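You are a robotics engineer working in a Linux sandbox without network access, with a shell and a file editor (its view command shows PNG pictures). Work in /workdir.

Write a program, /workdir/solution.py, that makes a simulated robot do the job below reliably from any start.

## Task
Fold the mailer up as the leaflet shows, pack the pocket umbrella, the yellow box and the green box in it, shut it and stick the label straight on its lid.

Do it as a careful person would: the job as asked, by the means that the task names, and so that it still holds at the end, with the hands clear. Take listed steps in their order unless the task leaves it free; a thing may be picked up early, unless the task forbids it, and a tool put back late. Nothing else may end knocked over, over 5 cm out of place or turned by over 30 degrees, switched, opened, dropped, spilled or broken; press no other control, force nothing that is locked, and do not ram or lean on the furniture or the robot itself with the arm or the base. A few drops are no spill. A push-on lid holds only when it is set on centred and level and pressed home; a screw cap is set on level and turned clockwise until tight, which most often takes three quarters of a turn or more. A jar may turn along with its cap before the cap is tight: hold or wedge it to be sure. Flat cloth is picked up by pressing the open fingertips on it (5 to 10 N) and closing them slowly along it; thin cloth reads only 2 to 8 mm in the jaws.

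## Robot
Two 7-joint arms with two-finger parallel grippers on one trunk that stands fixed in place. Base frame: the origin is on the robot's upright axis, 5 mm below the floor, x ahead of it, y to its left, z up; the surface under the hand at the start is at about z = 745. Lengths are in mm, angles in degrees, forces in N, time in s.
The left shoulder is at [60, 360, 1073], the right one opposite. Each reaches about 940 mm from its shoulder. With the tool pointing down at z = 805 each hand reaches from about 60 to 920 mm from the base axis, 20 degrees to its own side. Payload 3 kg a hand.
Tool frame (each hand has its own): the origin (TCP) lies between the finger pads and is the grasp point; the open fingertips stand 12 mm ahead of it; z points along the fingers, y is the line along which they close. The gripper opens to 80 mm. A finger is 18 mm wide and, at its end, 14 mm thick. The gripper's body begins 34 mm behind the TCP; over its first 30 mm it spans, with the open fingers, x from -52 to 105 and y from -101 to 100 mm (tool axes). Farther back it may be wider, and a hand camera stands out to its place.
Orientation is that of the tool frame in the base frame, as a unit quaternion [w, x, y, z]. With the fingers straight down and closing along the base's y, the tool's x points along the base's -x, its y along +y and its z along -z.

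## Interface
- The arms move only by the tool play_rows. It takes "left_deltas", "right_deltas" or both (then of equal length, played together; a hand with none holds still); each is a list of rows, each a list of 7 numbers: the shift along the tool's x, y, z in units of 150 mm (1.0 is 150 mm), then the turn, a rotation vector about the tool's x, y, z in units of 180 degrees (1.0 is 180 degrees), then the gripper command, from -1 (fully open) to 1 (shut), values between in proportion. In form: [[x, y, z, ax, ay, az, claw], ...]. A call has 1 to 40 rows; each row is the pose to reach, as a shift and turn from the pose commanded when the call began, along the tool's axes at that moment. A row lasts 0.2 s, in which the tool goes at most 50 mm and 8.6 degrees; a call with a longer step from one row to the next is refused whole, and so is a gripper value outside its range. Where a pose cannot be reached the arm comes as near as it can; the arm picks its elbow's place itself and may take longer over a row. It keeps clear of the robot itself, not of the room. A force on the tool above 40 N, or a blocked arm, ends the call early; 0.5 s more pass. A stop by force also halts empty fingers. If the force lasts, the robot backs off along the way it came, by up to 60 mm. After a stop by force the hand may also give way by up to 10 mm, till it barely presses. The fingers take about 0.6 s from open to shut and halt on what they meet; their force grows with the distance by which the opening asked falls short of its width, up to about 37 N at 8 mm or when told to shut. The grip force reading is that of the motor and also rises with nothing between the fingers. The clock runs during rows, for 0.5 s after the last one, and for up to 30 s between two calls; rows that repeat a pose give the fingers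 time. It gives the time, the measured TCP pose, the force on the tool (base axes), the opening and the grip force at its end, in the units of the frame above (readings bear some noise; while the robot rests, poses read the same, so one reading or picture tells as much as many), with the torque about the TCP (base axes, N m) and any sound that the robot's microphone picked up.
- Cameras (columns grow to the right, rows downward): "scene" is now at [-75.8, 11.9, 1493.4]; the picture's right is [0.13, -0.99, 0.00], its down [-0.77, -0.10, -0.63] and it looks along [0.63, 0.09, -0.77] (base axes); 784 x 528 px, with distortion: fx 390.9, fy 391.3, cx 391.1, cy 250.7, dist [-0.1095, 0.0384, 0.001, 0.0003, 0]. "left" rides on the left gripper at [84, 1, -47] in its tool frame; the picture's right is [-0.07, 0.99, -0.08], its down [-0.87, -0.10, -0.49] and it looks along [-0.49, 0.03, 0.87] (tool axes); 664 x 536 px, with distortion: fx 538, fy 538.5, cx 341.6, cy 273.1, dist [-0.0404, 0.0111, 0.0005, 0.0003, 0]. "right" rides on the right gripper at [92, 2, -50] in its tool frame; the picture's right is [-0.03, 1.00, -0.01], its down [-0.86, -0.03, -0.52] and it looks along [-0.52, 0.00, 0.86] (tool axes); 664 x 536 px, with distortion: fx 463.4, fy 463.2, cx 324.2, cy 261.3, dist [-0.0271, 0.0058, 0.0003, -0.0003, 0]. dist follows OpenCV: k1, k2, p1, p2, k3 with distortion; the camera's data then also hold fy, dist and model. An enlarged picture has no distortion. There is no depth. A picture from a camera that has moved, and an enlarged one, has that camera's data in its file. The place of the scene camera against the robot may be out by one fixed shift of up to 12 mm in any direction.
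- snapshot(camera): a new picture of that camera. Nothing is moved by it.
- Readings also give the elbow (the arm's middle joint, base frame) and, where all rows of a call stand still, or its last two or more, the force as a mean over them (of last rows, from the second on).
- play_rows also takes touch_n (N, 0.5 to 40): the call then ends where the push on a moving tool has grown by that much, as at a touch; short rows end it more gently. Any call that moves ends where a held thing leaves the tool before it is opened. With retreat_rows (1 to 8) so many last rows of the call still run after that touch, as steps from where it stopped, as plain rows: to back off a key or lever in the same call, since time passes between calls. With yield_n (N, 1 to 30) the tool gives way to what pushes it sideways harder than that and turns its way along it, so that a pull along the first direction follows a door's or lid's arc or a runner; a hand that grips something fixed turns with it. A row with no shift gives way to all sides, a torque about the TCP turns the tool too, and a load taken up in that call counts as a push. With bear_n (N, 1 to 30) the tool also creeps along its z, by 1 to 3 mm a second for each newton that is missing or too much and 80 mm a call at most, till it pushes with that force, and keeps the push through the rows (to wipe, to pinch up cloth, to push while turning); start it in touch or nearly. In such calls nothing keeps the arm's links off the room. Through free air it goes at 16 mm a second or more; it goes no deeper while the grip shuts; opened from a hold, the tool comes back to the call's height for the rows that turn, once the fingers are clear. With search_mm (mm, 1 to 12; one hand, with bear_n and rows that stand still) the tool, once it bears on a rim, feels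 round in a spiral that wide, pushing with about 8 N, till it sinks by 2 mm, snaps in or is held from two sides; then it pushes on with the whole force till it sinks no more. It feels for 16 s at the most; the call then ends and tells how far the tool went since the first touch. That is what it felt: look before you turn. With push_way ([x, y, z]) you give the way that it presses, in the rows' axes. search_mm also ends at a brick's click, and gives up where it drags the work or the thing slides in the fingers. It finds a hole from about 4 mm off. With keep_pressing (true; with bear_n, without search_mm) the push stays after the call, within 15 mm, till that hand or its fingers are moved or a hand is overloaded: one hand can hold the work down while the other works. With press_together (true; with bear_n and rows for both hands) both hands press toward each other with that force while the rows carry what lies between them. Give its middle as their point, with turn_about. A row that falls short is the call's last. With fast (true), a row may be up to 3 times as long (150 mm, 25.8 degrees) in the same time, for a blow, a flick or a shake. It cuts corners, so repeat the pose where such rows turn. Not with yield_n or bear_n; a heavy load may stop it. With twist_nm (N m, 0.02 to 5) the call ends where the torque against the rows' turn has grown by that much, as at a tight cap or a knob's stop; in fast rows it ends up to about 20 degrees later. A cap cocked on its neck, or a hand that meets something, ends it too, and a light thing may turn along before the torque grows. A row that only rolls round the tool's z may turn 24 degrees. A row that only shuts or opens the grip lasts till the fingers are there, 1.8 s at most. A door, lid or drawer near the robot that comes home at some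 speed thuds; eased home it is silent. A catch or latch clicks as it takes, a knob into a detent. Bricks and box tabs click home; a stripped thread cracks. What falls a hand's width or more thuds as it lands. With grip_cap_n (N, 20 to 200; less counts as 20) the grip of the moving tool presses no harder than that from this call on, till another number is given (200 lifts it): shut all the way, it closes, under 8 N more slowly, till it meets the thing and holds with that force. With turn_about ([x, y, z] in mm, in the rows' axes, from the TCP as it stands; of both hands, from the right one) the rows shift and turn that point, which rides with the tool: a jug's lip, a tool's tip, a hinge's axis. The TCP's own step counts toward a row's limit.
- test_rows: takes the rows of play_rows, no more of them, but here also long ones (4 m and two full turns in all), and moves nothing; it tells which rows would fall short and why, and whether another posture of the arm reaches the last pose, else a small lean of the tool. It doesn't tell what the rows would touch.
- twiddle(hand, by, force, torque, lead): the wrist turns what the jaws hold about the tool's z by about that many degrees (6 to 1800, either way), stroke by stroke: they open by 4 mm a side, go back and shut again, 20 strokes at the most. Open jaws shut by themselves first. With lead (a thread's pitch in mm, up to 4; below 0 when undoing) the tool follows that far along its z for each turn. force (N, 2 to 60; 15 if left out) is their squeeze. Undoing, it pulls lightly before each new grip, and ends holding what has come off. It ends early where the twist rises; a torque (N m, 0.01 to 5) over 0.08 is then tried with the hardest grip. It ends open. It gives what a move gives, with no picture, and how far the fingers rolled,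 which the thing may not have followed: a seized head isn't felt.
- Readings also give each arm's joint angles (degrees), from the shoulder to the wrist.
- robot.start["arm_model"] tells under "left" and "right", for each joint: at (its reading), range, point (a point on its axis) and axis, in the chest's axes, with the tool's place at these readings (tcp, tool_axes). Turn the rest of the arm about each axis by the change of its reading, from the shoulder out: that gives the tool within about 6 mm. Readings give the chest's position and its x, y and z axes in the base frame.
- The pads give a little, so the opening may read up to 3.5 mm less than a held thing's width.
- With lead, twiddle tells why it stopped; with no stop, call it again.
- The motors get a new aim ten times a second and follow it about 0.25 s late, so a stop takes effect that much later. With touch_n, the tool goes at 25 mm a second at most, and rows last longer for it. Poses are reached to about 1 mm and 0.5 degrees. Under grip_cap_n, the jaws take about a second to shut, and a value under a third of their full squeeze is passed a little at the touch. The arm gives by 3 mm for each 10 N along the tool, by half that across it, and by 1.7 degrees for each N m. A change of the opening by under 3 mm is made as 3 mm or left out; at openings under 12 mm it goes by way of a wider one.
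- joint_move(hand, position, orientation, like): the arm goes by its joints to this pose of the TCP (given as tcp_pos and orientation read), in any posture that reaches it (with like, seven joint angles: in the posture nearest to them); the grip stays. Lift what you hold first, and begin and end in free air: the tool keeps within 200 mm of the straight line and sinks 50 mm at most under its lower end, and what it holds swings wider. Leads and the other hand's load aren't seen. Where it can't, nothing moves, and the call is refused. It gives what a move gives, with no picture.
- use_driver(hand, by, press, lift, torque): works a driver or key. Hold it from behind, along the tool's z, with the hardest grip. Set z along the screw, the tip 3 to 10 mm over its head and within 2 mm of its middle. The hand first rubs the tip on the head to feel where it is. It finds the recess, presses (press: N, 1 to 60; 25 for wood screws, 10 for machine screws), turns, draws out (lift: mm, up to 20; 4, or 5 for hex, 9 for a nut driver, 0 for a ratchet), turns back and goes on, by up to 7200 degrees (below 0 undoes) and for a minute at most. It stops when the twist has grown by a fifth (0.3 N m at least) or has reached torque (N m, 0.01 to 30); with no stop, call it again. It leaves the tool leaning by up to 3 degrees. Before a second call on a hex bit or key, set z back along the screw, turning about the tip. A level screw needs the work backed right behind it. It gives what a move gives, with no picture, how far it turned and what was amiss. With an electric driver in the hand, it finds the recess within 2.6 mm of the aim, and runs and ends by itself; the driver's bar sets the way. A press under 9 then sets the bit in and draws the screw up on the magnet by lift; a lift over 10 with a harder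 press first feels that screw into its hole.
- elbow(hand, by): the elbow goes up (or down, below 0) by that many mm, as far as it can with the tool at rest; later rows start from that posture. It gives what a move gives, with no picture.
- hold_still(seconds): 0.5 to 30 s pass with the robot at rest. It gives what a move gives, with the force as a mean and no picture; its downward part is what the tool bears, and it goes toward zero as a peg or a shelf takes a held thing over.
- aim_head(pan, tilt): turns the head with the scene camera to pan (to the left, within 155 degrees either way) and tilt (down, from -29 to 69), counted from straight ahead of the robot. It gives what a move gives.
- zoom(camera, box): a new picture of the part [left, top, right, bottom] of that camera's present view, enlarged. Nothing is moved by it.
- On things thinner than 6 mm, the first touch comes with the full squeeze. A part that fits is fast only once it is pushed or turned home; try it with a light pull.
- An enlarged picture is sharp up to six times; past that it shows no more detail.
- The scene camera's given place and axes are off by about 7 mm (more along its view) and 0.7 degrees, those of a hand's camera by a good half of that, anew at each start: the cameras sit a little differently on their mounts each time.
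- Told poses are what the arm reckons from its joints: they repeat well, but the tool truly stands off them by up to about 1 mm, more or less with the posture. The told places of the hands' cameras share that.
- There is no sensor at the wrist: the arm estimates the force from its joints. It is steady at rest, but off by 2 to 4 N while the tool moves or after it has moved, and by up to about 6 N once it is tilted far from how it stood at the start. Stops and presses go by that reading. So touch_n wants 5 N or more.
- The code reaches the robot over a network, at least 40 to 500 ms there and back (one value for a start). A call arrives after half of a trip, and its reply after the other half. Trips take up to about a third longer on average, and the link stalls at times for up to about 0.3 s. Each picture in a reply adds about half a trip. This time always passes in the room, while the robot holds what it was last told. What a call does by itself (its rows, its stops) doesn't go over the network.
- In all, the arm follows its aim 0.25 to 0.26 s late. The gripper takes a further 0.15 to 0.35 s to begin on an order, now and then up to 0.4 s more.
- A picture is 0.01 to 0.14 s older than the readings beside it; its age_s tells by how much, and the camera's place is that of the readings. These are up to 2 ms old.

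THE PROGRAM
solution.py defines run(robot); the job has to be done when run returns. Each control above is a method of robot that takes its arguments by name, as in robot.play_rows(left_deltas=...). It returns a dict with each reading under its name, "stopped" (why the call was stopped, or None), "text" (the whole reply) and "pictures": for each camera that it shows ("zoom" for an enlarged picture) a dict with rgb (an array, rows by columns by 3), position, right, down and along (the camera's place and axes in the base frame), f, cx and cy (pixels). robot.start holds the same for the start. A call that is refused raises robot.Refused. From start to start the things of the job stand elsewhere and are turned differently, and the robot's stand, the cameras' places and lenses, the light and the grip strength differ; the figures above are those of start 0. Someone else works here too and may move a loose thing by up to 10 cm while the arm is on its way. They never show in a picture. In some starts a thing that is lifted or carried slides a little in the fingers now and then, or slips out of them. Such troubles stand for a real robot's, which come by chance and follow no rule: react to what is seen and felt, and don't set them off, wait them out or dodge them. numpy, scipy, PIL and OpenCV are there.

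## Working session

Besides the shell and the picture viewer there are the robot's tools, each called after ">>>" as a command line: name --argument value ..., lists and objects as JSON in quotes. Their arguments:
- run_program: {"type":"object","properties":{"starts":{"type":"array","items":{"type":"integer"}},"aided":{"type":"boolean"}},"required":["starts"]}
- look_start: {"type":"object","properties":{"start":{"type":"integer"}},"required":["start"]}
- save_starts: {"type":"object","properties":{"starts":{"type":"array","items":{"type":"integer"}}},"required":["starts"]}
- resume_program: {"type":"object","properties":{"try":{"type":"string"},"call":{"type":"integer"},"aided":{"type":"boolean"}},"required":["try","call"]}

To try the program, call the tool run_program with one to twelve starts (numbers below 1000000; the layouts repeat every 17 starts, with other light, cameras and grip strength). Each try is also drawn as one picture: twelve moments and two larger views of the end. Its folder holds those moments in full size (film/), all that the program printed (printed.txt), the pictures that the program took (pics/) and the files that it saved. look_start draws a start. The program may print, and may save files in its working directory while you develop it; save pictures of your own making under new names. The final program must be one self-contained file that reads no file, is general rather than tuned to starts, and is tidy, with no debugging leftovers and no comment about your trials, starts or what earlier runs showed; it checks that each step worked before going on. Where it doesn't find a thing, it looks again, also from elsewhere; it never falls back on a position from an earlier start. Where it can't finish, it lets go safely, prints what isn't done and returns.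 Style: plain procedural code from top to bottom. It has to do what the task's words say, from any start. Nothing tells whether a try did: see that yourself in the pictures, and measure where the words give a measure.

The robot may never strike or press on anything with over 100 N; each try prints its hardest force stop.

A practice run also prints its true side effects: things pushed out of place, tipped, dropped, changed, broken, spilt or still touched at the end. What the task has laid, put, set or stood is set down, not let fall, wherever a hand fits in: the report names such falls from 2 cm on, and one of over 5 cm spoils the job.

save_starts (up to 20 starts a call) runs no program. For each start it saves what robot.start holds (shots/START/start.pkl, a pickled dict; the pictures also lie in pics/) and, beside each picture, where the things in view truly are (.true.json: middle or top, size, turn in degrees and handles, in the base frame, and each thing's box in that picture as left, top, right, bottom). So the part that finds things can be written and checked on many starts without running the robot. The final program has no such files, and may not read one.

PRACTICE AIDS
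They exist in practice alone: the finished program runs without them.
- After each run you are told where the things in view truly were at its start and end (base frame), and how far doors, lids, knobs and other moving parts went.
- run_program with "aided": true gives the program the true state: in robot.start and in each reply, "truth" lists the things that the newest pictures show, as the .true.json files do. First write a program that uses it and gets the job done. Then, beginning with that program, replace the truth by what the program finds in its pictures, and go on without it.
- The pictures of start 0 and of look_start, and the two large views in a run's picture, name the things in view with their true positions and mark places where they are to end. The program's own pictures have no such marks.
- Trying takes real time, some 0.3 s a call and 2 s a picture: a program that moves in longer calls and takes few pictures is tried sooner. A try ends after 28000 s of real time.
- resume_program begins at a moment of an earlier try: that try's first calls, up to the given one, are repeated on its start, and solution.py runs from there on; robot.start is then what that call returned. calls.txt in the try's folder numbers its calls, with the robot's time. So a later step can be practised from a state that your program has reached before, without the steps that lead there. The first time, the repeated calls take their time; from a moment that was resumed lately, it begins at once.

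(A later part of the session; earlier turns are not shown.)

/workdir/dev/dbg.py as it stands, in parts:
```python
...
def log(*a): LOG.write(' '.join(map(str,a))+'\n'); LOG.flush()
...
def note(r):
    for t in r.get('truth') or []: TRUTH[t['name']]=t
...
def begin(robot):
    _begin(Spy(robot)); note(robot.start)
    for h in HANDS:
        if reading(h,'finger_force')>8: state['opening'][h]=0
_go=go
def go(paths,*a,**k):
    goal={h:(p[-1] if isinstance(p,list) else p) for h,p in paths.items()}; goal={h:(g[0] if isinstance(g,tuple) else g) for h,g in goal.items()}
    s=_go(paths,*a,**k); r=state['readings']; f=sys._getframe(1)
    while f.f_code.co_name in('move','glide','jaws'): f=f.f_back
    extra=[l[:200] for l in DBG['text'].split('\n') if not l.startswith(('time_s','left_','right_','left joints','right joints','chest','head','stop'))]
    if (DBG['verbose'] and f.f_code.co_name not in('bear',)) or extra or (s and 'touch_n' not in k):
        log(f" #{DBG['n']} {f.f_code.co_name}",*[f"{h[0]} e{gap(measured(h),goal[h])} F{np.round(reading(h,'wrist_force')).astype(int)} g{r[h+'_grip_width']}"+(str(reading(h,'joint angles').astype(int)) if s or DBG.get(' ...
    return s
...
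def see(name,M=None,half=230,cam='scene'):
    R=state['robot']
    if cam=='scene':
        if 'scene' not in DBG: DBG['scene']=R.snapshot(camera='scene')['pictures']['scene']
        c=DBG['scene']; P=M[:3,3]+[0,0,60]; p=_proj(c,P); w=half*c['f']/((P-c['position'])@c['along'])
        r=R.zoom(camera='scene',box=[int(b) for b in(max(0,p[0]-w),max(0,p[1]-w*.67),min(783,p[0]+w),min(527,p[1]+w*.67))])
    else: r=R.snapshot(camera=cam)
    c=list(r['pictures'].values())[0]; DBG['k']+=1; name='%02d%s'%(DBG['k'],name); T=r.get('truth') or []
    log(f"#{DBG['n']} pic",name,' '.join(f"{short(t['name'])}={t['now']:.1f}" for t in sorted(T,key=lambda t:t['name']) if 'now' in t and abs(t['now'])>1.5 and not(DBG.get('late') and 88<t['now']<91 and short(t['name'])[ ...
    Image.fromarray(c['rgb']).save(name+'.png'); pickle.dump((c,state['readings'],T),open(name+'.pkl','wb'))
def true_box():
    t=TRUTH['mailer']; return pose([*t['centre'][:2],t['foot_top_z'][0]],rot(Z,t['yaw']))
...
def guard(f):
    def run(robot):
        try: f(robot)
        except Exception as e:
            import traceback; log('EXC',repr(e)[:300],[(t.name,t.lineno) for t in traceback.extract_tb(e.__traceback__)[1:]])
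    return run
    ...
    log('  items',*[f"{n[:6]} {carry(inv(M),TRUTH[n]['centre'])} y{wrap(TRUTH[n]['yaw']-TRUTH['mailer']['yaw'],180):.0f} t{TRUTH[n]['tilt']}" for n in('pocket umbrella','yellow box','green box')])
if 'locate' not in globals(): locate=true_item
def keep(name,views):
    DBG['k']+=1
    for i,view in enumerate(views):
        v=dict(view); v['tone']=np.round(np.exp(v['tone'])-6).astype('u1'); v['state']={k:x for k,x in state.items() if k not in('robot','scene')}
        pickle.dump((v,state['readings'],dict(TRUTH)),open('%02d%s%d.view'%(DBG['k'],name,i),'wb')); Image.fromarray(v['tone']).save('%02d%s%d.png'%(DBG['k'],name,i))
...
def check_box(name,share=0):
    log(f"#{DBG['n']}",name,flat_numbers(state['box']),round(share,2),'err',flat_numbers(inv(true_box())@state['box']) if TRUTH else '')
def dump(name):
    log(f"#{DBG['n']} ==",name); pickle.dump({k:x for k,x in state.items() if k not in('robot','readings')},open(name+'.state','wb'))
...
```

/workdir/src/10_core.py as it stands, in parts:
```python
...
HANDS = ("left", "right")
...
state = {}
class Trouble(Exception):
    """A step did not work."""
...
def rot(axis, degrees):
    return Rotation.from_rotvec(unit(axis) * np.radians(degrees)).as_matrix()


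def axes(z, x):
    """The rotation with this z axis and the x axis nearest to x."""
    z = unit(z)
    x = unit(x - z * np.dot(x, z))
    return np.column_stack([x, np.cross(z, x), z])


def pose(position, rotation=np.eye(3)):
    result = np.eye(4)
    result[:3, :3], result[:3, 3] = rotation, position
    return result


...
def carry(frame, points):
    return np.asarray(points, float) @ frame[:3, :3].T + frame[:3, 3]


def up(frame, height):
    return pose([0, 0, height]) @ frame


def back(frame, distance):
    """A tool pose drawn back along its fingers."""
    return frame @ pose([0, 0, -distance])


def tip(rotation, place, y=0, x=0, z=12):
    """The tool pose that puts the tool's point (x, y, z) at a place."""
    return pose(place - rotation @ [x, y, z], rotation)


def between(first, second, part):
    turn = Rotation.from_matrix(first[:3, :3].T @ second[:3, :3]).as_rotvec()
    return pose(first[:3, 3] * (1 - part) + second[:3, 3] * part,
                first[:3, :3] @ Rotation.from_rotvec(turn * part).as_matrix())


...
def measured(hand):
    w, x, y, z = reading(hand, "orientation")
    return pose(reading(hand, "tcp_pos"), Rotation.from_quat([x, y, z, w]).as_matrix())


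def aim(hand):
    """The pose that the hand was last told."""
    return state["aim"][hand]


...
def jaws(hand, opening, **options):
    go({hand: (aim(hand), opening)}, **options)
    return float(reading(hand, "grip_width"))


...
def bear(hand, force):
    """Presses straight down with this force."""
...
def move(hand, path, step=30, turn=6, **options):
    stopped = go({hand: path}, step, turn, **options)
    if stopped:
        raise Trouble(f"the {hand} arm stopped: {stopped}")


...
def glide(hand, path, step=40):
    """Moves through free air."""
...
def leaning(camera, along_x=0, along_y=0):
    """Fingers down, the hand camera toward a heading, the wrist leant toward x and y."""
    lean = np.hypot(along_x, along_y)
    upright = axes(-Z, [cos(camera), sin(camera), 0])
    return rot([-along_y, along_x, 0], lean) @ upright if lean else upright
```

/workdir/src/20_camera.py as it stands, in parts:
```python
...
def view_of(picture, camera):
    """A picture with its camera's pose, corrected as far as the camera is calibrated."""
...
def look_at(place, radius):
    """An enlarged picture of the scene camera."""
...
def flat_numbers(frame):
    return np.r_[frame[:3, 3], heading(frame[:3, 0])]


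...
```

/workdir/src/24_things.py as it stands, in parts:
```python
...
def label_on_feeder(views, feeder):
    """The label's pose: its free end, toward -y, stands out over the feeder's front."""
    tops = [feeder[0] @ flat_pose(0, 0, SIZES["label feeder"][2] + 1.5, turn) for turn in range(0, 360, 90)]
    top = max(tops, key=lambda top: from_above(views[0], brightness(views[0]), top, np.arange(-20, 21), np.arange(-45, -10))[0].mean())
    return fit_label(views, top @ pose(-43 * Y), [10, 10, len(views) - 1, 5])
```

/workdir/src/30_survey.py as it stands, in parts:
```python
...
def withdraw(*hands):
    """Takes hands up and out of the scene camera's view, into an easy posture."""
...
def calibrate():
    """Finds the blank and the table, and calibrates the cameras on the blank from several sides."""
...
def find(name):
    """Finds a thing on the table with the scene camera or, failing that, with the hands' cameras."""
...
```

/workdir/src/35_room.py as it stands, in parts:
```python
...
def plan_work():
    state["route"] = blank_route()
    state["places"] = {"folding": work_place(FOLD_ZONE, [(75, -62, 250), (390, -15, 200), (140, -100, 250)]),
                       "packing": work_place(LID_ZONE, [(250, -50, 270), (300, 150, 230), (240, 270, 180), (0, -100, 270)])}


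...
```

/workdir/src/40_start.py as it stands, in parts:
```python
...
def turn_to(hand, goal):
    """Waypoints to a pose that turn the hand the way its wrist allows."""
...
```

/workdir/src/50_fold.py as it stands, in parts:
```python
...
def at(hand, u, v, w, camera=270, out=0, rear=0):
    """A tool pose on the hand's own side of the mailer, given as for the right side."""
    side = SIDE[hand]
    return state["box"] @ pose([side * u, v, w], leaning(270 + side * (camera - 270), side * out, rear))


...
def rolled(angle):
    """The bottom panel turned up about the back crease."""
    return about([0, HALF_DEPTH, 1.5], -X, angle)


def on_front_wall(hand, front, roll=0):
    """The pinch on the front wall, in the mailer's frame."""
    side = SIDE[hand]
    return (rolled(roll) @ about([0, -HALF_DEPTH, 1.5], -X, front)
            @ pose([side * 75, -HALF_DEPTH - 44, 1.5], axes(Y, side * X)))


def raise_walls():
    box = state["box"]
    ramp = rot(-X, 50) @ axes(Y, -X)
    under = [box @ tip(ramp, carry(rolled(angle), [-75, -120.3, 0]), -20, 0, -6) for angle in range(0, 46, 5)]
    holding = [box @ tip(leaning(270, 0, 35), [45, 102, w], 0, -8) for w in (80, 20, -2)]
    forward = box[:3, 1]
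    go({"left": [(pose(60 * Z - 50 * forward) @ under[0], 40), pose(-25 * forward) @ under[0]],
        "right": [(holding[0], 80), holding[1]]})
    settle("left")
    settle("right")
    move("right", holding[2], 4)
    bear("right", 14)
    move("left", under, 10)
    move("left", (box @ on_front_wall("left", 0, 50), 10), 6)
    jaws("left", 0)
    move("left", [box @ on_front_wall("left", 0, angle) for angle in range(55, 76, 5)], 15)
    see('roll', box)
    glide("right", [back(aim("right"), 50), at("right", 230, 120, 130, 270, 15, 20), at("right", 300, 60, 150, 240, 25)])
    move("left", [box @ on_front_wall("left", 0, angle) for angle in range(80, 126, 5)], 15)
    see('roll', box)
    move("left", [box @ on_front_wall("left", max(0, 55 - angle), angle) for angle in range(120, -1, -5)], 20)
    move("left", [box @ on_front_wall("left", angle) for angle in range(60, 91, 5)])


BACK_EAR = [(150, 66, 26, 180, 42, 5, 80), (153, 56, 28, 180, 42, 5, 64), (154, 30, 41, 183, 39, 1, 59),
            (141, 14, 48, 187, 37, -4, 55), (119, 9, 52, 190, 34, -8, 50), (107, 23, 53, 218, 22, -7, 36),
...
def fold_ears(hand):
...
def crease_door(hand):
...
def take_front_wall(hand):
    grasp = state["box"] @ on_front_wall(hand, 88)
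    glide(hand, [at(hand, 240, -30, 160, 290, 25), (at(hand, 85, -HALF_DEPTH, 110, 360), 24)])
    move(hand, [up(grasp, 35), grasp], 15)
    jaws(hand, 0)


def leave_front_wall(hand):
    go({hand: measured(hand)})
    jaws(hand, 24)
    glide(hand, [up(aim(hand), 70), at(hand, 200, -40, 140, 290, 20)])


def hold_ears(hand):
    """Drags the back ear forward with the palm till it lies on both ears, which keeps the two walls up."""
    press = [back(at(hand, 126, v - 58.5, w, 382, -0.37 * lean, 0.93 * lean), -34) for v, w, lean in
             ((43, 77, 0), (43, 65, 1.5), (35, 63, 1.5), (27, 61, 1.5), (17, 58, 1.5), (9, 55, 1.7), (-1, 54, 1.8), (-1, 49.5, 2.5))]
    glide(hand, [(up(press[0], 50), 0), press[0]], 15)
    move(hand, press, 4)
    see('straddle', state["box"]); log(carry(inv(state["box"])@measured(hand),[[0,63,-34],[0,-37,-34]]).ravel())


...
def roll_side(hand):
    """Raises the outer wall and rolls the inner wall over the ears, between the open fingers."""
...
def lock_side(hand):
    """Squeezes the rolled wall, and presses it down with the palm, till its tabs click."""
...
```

```bash
cd /workdir; python3 - <<'E'
s=open('src/50_fold.py').read()
a=s.index('def raise_walls'); b=s.index('BACK_EAR =')
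s=s[:a]+'''def under_edge(roll, steep, depth, opening):
    """The right hand's lower finger as a ramp, reaching by a depth under the blank's front edge."""
    edge = carry(rolled(roll), [75, -119, 0])
    return state["box"] @ tip(rot(-X, steep) @ axes(Y, X), edge, opening / 2, 0, 12 - depth), opening


def raise_walls():
    """Lifts the blank by its front edge and rolls it over the back crease, then turns the front wall up."""
    box = state["box"]
    under = [under_edge(*key) for key in [(0, 64, 9, 80), (2, 58, 10, 80), (5, 51, 11, 80), (10, 50, 18, 80), (15, 50, 18, 50)]
             + [(roll, 50, 18, 40) for roll in range(20, 46, 5)]]
    before = pose(-11 * box[:3, 1]) @ under[0][0]
    holding = [box @ tip(leaning(270, 0, 35), [-45, 102, w], 0, -8) for w in (120, 20, -2)]
    glide("left", [(waypoint, 80) for waypoint in turn_to("left", holding[0])] + holding[1:2])
    move("left", holding[2], 4)
    bear("left", 14)
    glide("right", [(at("right", 75, -90, 150, 360), 80), up(before, 60), up(before, 25)])
    move("right", [before] + under[:4], 5, 3)
    see('ramp', box)
    move("right", under[4:], 10)
    move("right", (box @ on_front_wall("right", 0, 50), 10), 6)
    pinch("right", "front wall")
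    move("right", [box @ on_front_wall("right", 0, angle) for angle in range(55, 76, 5)], 15)
    glide("left", [back(aim("left"), 50), at("left", 230, 120, 130, 270, 15, 20), at("left", 300, 60, 150, 240, 25)])
    move("right", [box @ on_front_wall("right", 0, angle) for angle in range(80, 126, 5)], 15)
    move("right", [box @ on_front_wall("right", max(0, 55 - angle), angle) for angle in range(120, -1, -5)], 20)
    move("right", [box @ on_front_wall("right", angle) for angle in range(60, 91, 5)])


def pinch(hand, panel):
    if not 1 < jaws(hand, 0, grip_cap_n=200) < 6:
        raise Trouble(f"the {panel} is not in the {hand} hand")


def slide_to(hand, place):
    """Draws the mailer over the table by the wall that the hand holds."""
    grasp = inv(state["box"]) @ aim(hand)
    move(hand, [between(state["box"], place, part) @ grasp for part in (0.25, 0.5, 0.75, 1)], 15, 3)
    state["box"] = place


'''+s[b:]
s=s.replace('''    move(hand, [up(grasp, 35), grasp], 15)
    jaws(hand, 0)
''','''    move(hand, [up(grasp, 35), grasp], 15)
    pinch(hand, "front wall")
''').replace('''; log(carry(inv(state["box"])@measured(hand),[[0,63,-34],[0,-37,-34]]).ravel())''','')
s+='''

def fold_left_side():
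    slide_to("right", state["places"]["folding"])
    see('slid', state["box"])
    fold_ears("left")
    crease_door("left")
    see('ears', state["box"])
    take_front_wall("left")
    leave_front_wall("right")
    fold_ears("right")
    move("left", state["box"] @ on_front_wall("left", 88.5))
    see('ears', state["box"])
    hold_ears("right")
    leave_front_wall("left")
    roll_side("left")
    lock_side("left")


def fold_right_side():
    glide("right", [up(aim("right"), 70), at("right", 200, -40, 140, 290, 20)])
    take_front_wall("left")
    crease_door("right")
    roll_side("right")
    lock_side("right")
    slide_to("left", state["places"]["packing"])
    leave_front_wall("left")
'''
open('src/50_fold.py','w').write(s)
s=open('dev/dbg.py').read()
s=s.replace("""[(t['centre'],t['yaw'],t['tilt']) for t in T if t['name']=='mailer'])
    Image.fromarray(c['rgb']).save(name+'.png'); pickle.dump((c,state['readings'],T),open(name+'.pkl','wb'))""","""*[('at',flat_numbers(inv(state['box'])@true_box())[[0,1,3]].round().astype(int).tolist(),t['tilt']) for t in T if t['name']=='mailer'])
    DBG['k']-=1; keep(name[2:],[view_of(c,cam)])""").replace("if 'locate' not in globals(): locate=true_item\n","").replace("in('move','glide','jaws')","in('move','glide','jaws','both')")
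s=s.replace("note(robot.start)\n","note(robot.start)\n    state.update(mount={c:np.eye(4) for c in('scene','left','right')},table=pose(745*Z),things={})\n")
s=s.replace("""traceback.extract_tb(e.__traceback__)[1:]])""","""traceback.extract_tb(e.__traceback__)[1:]]); log(DBG.get('text','')[:400].replace('\\n',' | ')); see('exc',state['box'],400)""")
open('dev/dbg.py','w').write(s)
E
cat > src/90_job.py <<'E'


# ---------------------------------------------------------------- the job

def survey():
    withdraw(*HANDS)
    calibrate()
    check_box("cal")
    for name in SIZES:
        find(name)
    feeder = state["things"]["label feeder"]
    state["label"] = label_on_feeder([look_at(feeder[0][:3, 3] + 60 * Z, 130)], feeder)[0]
    plan_work()
E
cat >> dev/dbg.py <<'E'
def steps(*fs):
    for f in fs: f(); dump(f.__name__)
E
cd dev; cat > e26.py <<'E'
def run(robot):
    begin(robot); DBG['verbose']=False
    steps(survey,clear_room,turn_blank,raise_walls,fold_left_side,fold_right_side)
E
./mk e26
```

```text
(no output)
```

>>> run_program --starts '[2]' --aided true

```text
start 2: the program ran to its end; ended at 143 s after 78 calls; force stops 1, the hardest at 40 N; side effects: um box right front ear is still touched; um box left side is still touched; um box left roll is still touched; picture: runs/084_start2/film.png
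truly, at the start (base frame, mm): mailer middle [541.0, -32.0, 748.0], turned 103.0 degrees; pocket umbrella middle [609.0, 430.0, 760.0], turned -65.0 degrees; mailer inside top [537.0, -33.0, 750.0], turned 103.0 degrees; yellow box middle [541.0, 294.0, 758.0], turned 149.0 degrees; green box middle [438.0, -290.0, 758.0], turned -79.0 degrees; label middle [534.0, -370.0, 822.0], turned -53.0 degrees; mailer right front ear middle [599.0, 112.0, 748.0], turned to -0.0 degrees (shut 90.0, open 0.0); mailer right inner wall middle [497.0, 159.0, 748.0], turned to 0.0 degrees (shut 90.0, open 0.0); mailer right wall top middle [504.0, 128.0, 748.0], turned to 0.0 degrees (shut 90.0, open 0.0); mailer right outer wall middle [511.0, 97.0, 748.0], turned to 0.0 degrees (shut 90.0, open 0.0); mailer left back ear middle [483.0, -176.0, 748.0], turned to 0.0 degrees (shut 90.0, open 0.0); mailer left outer wall middle [571.0, -161.0, 748.0], turned to 0.0 degrees (shut 90.0, open 0.0); mailer left wall top middle [579.0, -193.0, 748.0], turned to 0.0 degrees (shut 90.0, open 0.0); mailer right back ear middle [426.0, 72.0, 748.0], turned to 0.0 degrees (shut 90.0, open 0.0); mailer left inner wall middle [586.0, -224.0, 748.0], turned to 0.0 degrees (shut 90.0, open 0.0); label feeder middle [564.0, -347.0, 784.0], turned -53.0 degrees
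truly, at the end (base frame, mm): mailer middle [494.0, 43.0, 749.0], turned 166.0 degrees; pocket umbrella middle [609.0, 430.0, 760.0], turned -65.0 degrees; mailer inside top [493.0, 39.0, 750.0], turned 166.0 degrees; yellow box middle [447.0, 480.0, 758.0], turned 150.0 degrees; green box middle [430.0, -536.0, 758.0], turned -79.0 degrees; label middle [534.0, -370.0, 822.0], turned -53.0 degrees; mailer left back ear middle [597.0, -74.0, 749.0], turned to 0.0 degrees (shut 90.0, open 0.0); mailer right front ear middle [392.0, 160.0, 749.0], turned to 0.0 degrees (shut 90.0, open 0.0); mailer right wall top middle [334.0, 82.0, 749.0], turned to 0.0 degrees (shut 90.0, open 0.0); mailer left wall top middle [654.0, 4.0, 749.0], turned to 0.0 degrees (shut 90.0, open 0.0); mailer right inner wall middle [303.0, 90.0, 749.0], turned to 0.0 degrees (shut 90.0, open 0.0); mailer left inner wall middle [685.0, -4.0, 749.0], turned to 0.0 degrees (shut 90.0, open 0.0); mailer right outer wall middle [366.0, 74.0, 749.0], turned to 0.0 degrees (shut 90.0, open 0.0); mailer left outer wall middle [623.0, 12.0, 749.0], turned to -0.0 degrees (shut 90.0, open 0.0); mailer left lid wing middle [562.0, -160.0, 749.0], turned to 0.0 degrees (shut 90.0, open 0.0); mailer right back ear middle [350.0, -13.0, 749.0], turned to 0.1 degrees (shut 90.0, open 0.0)
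truly, parts that move: mailer right front ear turns from 90 (shut) to 0 (open) degrees: -0 at the start, -0 to 0.2 on the way, 0 at the end; mailer right inner wall turns from 90 (shut) to 0 (open) degrees: 0 at the start, 0 to 0 on the way, 0 at the end; mailer right wall top turns from 90 (shut) to 0 (open) degrees: 0 at the start, 0 to 0 on the way, 0 at the end; mailer right outer wall turns from 90 (shut) to 0 (open) degrees: 0 at the start, 0 to 0 on the way, 0 at the end; mailer left back ear turns from 90 (shut) to 0 (open) degrees: 0 at the start, 0 to 0 on the way, 0 at the end; mailer left outer wall turns from 90 (shut) to 0 (open) degrees: 0 at the start, 0 to 0.1 on the way, -0 at the end; mailer left wall top turns from 90 (shut) to 0 (open) degrees: 0 at the start, 0 to 0 on the way, 0 at the end; mailer right back ear turns from 90 (shut) to 0 (open) degrees: 0 at the start, 0 to 0.1 on the way, 0.1 at the end
```

```bash
cd /workdir; dev/lg
```

```text
/workdir/runs/084_start2
heights [np.float64(747.37), np.float64(747.65)]
#32 cal [540.8 -31.  747.5 103.6] 0 err [ 1.  -0.1  0.5  0.6]
#41 == survey
park ['yellow box', 'green box']
#45 green  [ 439.  -289.6  747.5  101.1] err [1.  0.4] 0.1 [-1.3 -1.2  0.6]
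#54 green  [ 428.7 -535.8  747.5  101.1] err [-1.3  0.2] 0.1 [-1.3 -1.2  0.6]
park ['yellow box']
#58 yellow [539.  294.8 747.5 -30. ] err [-2.   0.8] 1.0 [-1.7 -0.8  1. ]
#67 yellow [445.  480.6 747.5 -30. ] err [-2.   0.6] 0.0 [-1.7 -0.8  1. ]
#67 == clear_room
#72 blank [541.  -31.  747.5 103.5] 0.89 err [ 1.  -0.2  0.5  0.5]
left [ 1 -1] 3 [98, 980, 1066, 97]
right [-1  1] 0 [327, 821, 785, 1786]
 #76 push_blank l e[40.4 15.1] F[-1  1  0] g0.0[ 45  17  -3 160  27   2 -87] r e[61.7 15.6] F[ 2 -2  0] g0.0[ 12  46  15 100 -18  35  51] stopped in row 37 (right hand): the force on the tool passed its limit at 40 N ( 
EXC Trouble('the arms stopped: stopped in row 37 (right hand): the force on the tool passed its limit at 40 N (the readings are from after the stop); the commanded pose is now the measured one') [('run', 1442), ('steps', 1439), ('turn_blank', 931), ('push_blank', 915), ('both', 195)]
time_s: 142.4 | left_tcp_pos: [344.9, 153.9, 760.7] | left_orientation: [-0.001, 0.78, 0.626, -0.002] | left_wrist_force: [-1.2, 0.6, 0.1] | left_wrist_torque: [0.0, -0.12, -0.07] | left_grip_width: 0.0 | left_finger_force: 24.2 | left_joint angles: [45.8, 17.8, -3.2, 160.2, 27.4, 2.4, -87.2] | left_elbow: [185.1, 238.0, 1349.0]
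#78 pic 03exc  ('at', [83, 28, 62], 0)
```

```bash
cd /workdir && wc -l src/*.py dev/dbg.py && cat src/10_core.py src/20_camera.py
```

```text
  212 src/10_core.py
  118 src/20_camera.py
  138 src/22_mailer.py
  132 src/24_things.py
   77 src/30_survey.py
  115 src/35_room.py
  140 src/40_start.py
  211 src/50_fold.py
   85 src/60_pack.py
  109 src/70_shut.py
   13 src/90_job.py
   89 dev/dbg.py
 1439 total
import cv2
import numpy as np
from numpy.linalg import inv, norm
from scipy.ndimage import gaussian_filter1d
from scipy.optimize import least_squares
from scipy.spatial.transform import Rotation

X, Y, Z = np.eye(3)
HANDS = ("left", "right")
SIDE = {"left": -1, "right": 1}
OTHER = {"left": "right", "right": "left"}

state = {}


class Trouble(Exception):
    """A step did not work."""


# ---------------------------------------------------------------- poses

def sin(degrees):
    return np.sin(np.radians(degrees))


def cos(degrees):
    return np.cos(np.radians(degrees))


def wrap(degrees, period=360):
    return (degrees + period / 2) % period - period / 2


def unit(vector):
    return np.asarray(vector, float) / norm(vector)


def heading(vector):
    return np.degrees(np.arctan2(vector[1], vector[0]))


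def rot(axis, degrees):
    return Rotation.from_rotvec(unit(axis) * np.radians(degrees)).as_matrix()


def axes(z, x):
    """The rotation with this z axis and the x axis nearest to x."""
    z = unit(z)
    x = unit(x - z * np.dot(x, z))
    return np.column_stack([x, np.cross(z, x), z])


def pose(position, rotation=np.eye(3)):
    result = np.eye(4)
    result[:3, :3], result[:3, 3] = rotation, position
    return result


def about(point, axis, degrees):
    """The motion that turns about a line."""
    turn = rot(axis, degrees)
    return pose(point - turn @ point, turn)


def carry(frame, points):
    return np.asarray(points, float) @ frame[:3, :3].T + frame[:3, 3]


def up(frame, height):
    return pose([0, 0, height]) @ frame


def back(frame, distance):
    """A tool pose drawn back along its fingers."""
    return frame @ pose([0, 0, -distance])


def tip(rotation, place, y=0, x=0, z=12):
    """The tool pose that puts the tool's point (x, y, z) at a place."""
    return pose(place - rotation @ [x, y, z], rotation)


def between(first, second, part):
    turn = Rotation.from_matrix(first[:3, :3].T @ second[:3, :3]).as_rotvec()
    return pose(first[:3, 3] * (1 - part) + second[:3, 3] * part,
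                first[:3, :3] @ Rotation.from_rotvec(turn * part).as_matrix())


def gap(first, second):
    """Distance and angle between two poses."""
    turn = Rotation.from_matrix(first[:3, :3].T @ second[:3, :3])
    return np.array([norm(first[:3, 3] - second[:3, 3]), np.degrees(turn.magnitude())])


# ---------------------------------------------------------------- moving the arms

def reading(hand, name):
    return np.array(state["readings"][f"{hand}_{name}"], float)


def measured(hand):
    w, x, y, z = reading(hand, "orientation")
    return pose(reading(hand, "tcp_pos"), Rotation.from_quat([x, y, z, w]).as_matrix())


def aim(hand):
    """The pose that the hand was last told."""
    return state["aim"][hand]


def begin(robot):
    state.update(robot=robot, clicks=0, readings=robot.hold_still(seconds=0.5))
    state["aim"] = {hand: measured(hand) for hand in HANDS}
    state["opening"] = {hand: float(reading(hand, "grip_width")) for hand in HANDS}


def spread_rows(paths, step, turn):
    """Cuts the hands' waypoints into rows of (pose, opening) that keep in step."""
    rows = {hand: [(aim(hand), state["opening"][hand])] for hand in paths}
    for index in range(max(map(len, paths.values()))):
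        legs = {}
        for hand, path in paths.items():
            goal = path[min(index, len(path) - 1)]
            legs[hand] = rows[hand][-1] + (goal if isinstance(goal, tuple) else (goal, rows[hand][-1][1]))
        count = int(max(max(gap(leg[0], leg[2]) / [step, turn]) for leg in legs.values()) * 0.999) + 1
        for hand, (start, was, goal, opening) in legs.items():
            rows[hand] += [(between(start, goal, part), was + (opening - was) * part)
                           for part in np.arange(1, count + 1) / count]
    return {hand: found[1:] + found[-1:] for hand, found in rows.items()}


def go(paths, step=30, turn=6, **options):
    """Moves hands through waypoints: poses or (pose, opening). Returns why it stopped, or None."""
    paths = {hand: path if isinstance(path, list) else [path] for hand, path in paths.items()}
    rows = spread_rows(paths, step, turn)
    for first in range(0, len(next(iter(rows.values()))), 40):
        deltas = {}
        for hand in rows:
            part = [(inv(aim(hand)) @ goal, opening) for goal, opening in rows[hand][first:first + 40]]
            deltas[hand + "_deltas"] = [
                np.r_[move[:3, 3] / 150, Rotation.from_matrix(move[:3, :3]).as_rotvec() / np.pi,
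                      np.clip(1 - opening / 40, -1, 1)].tolist() for move, opening in part]
        state["readings"] = state["robot"].play_rows(**deltas, **options)
        state["clicks"] += state["readings"]["text"].count("click")
        for hand in rows:
            state["aim"][hand], state["opening"][hand] = rows[hand][first:first + 40][-1]
        stopped = state["readings"]["stopped"]
        if stopped:
            state["aim"] = {hand: measured(hand) for hand in HANDS}
            return stopped
        if "out of reach" in state["readings"]["text"]:
            short = [hand for hand in rows if any(gap(aim(hand), measured(hand)) > [6, 4])]
            state["aim"].update({hand: measured(hand) for hand in short})
            if short:
                return "out of reach"
    return None


def jaws(hand, opening, **options):
    go({hand: (aim(hand), opening)}, **options)
    return float(reading(hand, "grip_width"))


def swing(hand, goal, like):
    """Takes the arm to a pose by its joints, in the posture nearest to the given one."""
    x, y, z, w = Rotation.from_matrix(goal[:3, :3]).as_quat().tolist()
    state["readings"] = state["robot"].joint_move(
        hand=hand, position=goal[:3, 3].tolist(), orientation=[w, x, y, z], like=[float(angle) for angle in like])
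    state["aim"][hand] = measured(hand)


def bear(hand, force):
    """Presses straight down with this force."""
    for attempt in range(4):
        error = reading(hand, "wrist_force") - [0, 0, force]
        if attempt and max(abs(error)) < 3:
            break
        go({hand: pose(np.clip(error * [0.25, 0.25, 0.3], -6, 6)) @ aim(hand)}, step=2)


def settle(hand):
    """A free hand stands where it was told to."""
    state["aim"][hand] = measured(hand)


def move(hand, path, step=30, turn=6, **options):
    stopped = go({hand: path}, step, turn, **options)
    if stopped:
        raise Trouble(f"the {hand} arm stopped: {stopped}")


def both(paths, step=20, turn=6):
    stopped = go(paths, step, turn)
    if stopped:
        raise Trouble(f"the arms stopped: {stopped}")


def glide(hand, path, step=40):
    """Moves through free air."""
    move(hand, path, step, 8)
    goal = aim(hand)
    if any(gap(goal, measured(hand)) > [2, 1]):
        state["readings"] = state["robot"].hold_still(seconds=0.5)
        settle(hand)
        move(hand, goal)


def leaning(camera, along_x=0, along_y=0):
    """Fingers down, the hand camera toward a heading, the wrist leant toward x and y."""
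    lean = np.hypot(along_x, along_y)
    upright = axes(-Z, [cos(camera), sin(camera), 0])
    return rot([-along_y, along_x, 0], lean) @ upright if lean else upright


# ---------------------------------------------------------------- pictures

def view_of(picture, camera):
    """A picture with its camera's pose, corrected as far as the camera is calibrated."""
    told = pose(picture["position"], axes(picture["along"], np.array(picture["right"], float)))
    distortion = picture.get("dist")
    return {"camera": camera, "told": told, "pose": told @ state["mount"][camera],
            "focal": np.array([picture["f"], picture.get("fy") or picture["f"]]),
            "centre": np.array([picture["cx"], picture["cy"]]),
            "distortion": np.zeros(5) if distortion is None else np.array(distortion, float),
            "tone": np.log(picture["rgb"].astype(np.float32) + 6)}


def look(camera):
    return view_of(state["robot"].snapshot(camera=camera)["pictures"][camera], camera)


def look_at(place, radius):
    """An enlarged picture of the scene camera."""
    whole = dict(state["scene"], pose=state["scene"]["told"] @ state["mount"]["scene"])
    size = np.array(whole["tone"].shape[1::-1])
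    half = np.minimum(whole["focal"] * radius / carry(inv(whole["pose"]), place)[2] * [1.2, 1], size / 2 - 1)
    middle = np.clip(project(whole, place), half, size - 1 - half)
    box = [int(edge) for edge in np.r_[middle - half, middle + half]]
    return view_of(state["robot"].zoom(camera="scene", box=box)["pictures"]["zoom"], "scene")


def project(view, points):
    local = carry(inv(view["pose"]), points)
    x, y = np.moveaxis(np.clip(local[..., :2] / np.maximum(local[..., 2:], 1), -2, 2), -1, 0)
    k1, k2, p1, p2, k3 = view["distortion"]
    square = np.minimum(x * x + y * y, 2.5)
    radial = 1 + square * (k1 + square * (k2 + square * k3))
    bent = [x * radial + 2 * p1 * x * y + p2 * (square + 2 * x * x), y * radial + 2 * p2 * x * y + p1 * (square + 2 * y * y)]
    return np.stack(bent, -1) * view["focal"] + view["centre"]


def on_level(view, pixels, height):
    """Where the pixels' rays meet a level plane."""
    flat = (np.reshape(pixels, (-1, 1, 2)) - view["centre"]) / view["focal"]
    flat = cv2.undistortPoints(flat, np.eye(3), view["distortion"])[:, 0]
    rays = np.c_[flat, np.ones(len(flat))] @ view["pose"][:3, :3].T
    eye = view["pose"][:3, 3]
    return eye + rays * (height - eye[2]) / np.minimum(rays[:, 2:], -0.01)


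def in_picture(view, pixels, border=2):
    return np.all((pixels >= border) & (pixels < np.array(view["tone"].shape[1::-1]) - 1 - border), -1)


def sample(view, image, points):
    """The image's values at a grid of points in space, and whether the picture holds them."""
    pixels = project(view, points).astype(np.float32)
    return cv2.remap(image, pixels, None, cv2.INTER_LINEAR, borderMode=cv2.BORDER_REPLICATE), in_picture(view, pixels)


def blurred(image, width):
    return cv2.GaussianBlur(image, (0, 0), width)


def warmth(view):
    """High on cardboard, low on the table, whatever the light."""
    return blurred(view["tone"] @ np.float32([0.7, 0.3, -1]), 0.8)


def brightness(view):
    return blurred(view["tone"].mean(2), 0.6)


def flat_pose(x, y, z, turn):
    return pose([x, y, z], rot(Z, turn))


def flat_numbers(frame):
    return np.r_[frame[:3, 3], heading(frame[:3, 0])]


def nudge(numbers):
    """A small motion: a shift and a rotation vector in degrees."""
    return pose(numbers[:3], Rotation.from_rotvec(np.radians(numbers[3:])).as_matrix())


def along_outline(corners, spacing, margin=0):
    """Points on an anticlockwise outline, and its outward normals there."""
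    corners = np.c_[corners, np.zeros(len(corners))]
    points, normals = [], []
    for first, second in zip(corners, np.roll(corners, -1, 0)):
        length = norm(second - first)
        count = int(round((length - 2 * margin) / spacing))
        for index in range(count):
            points.append(first + unit(second - first) * (length / 2 + spacing * (index - (count - 1) / 2)))
            normals.append(np.cross(unit(second - first), Z))
    return np.array(points), np.array(normals)


def find_edges(view, image, points, normals, reach):
    """Where the image falls most steeply along each normal: the pixels, and the size of each fall."""
    scale = np.median(norm(project(view, points + normals) - project(view, points), axis=1))
    count = int(2 * reach * scale) + 6
    offsets = np.arange(-count, count + 1) / (2 * scale)
    lines = points[:, None] + offsets[:, None] * normals[:, None]
    aside = np.cross(normals, unit(view["pose"][:3, 3] - points.mean(0)))[:, None] / scale
    values = np.mean([sample(view, image, lines + step * aside)[0] for step in (-2, -1, 0, 1, 2)], 0)
    falls = -gaussian_filter1d(values, 2, axis=1, order=1)[:, 4:-4] * 7
    rows, best = np.arange(len(points)), falls[:, 1:-1].argmax(1) + 1
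    before, peak, after = (falls[rows, best + step] for step in (-1, 0, 1))
    shift = np.clip((after - before) / np.maximum(4 * peak - 2 * before - 2 * after, 1e-9), -1, 1)
    pixels = project(view, points + normals * (offsets[best + 4] + shift / (2 * scale))[:, None])
    return pixels, peak * (peak > np.maximum(before, after)) * in_picture(view, pixels, 4)


def misfit(view, points, normals, pixels):
    """How far the pixels lie beyond the points along their normals, in mm."""
    start = project(view, points)
    outward = project(view, points + normals) - start
    return np.sum((pixels - start) * outward, 1) / np.maximum(np.sum(outward ** 2, 1), 1e-6)
```

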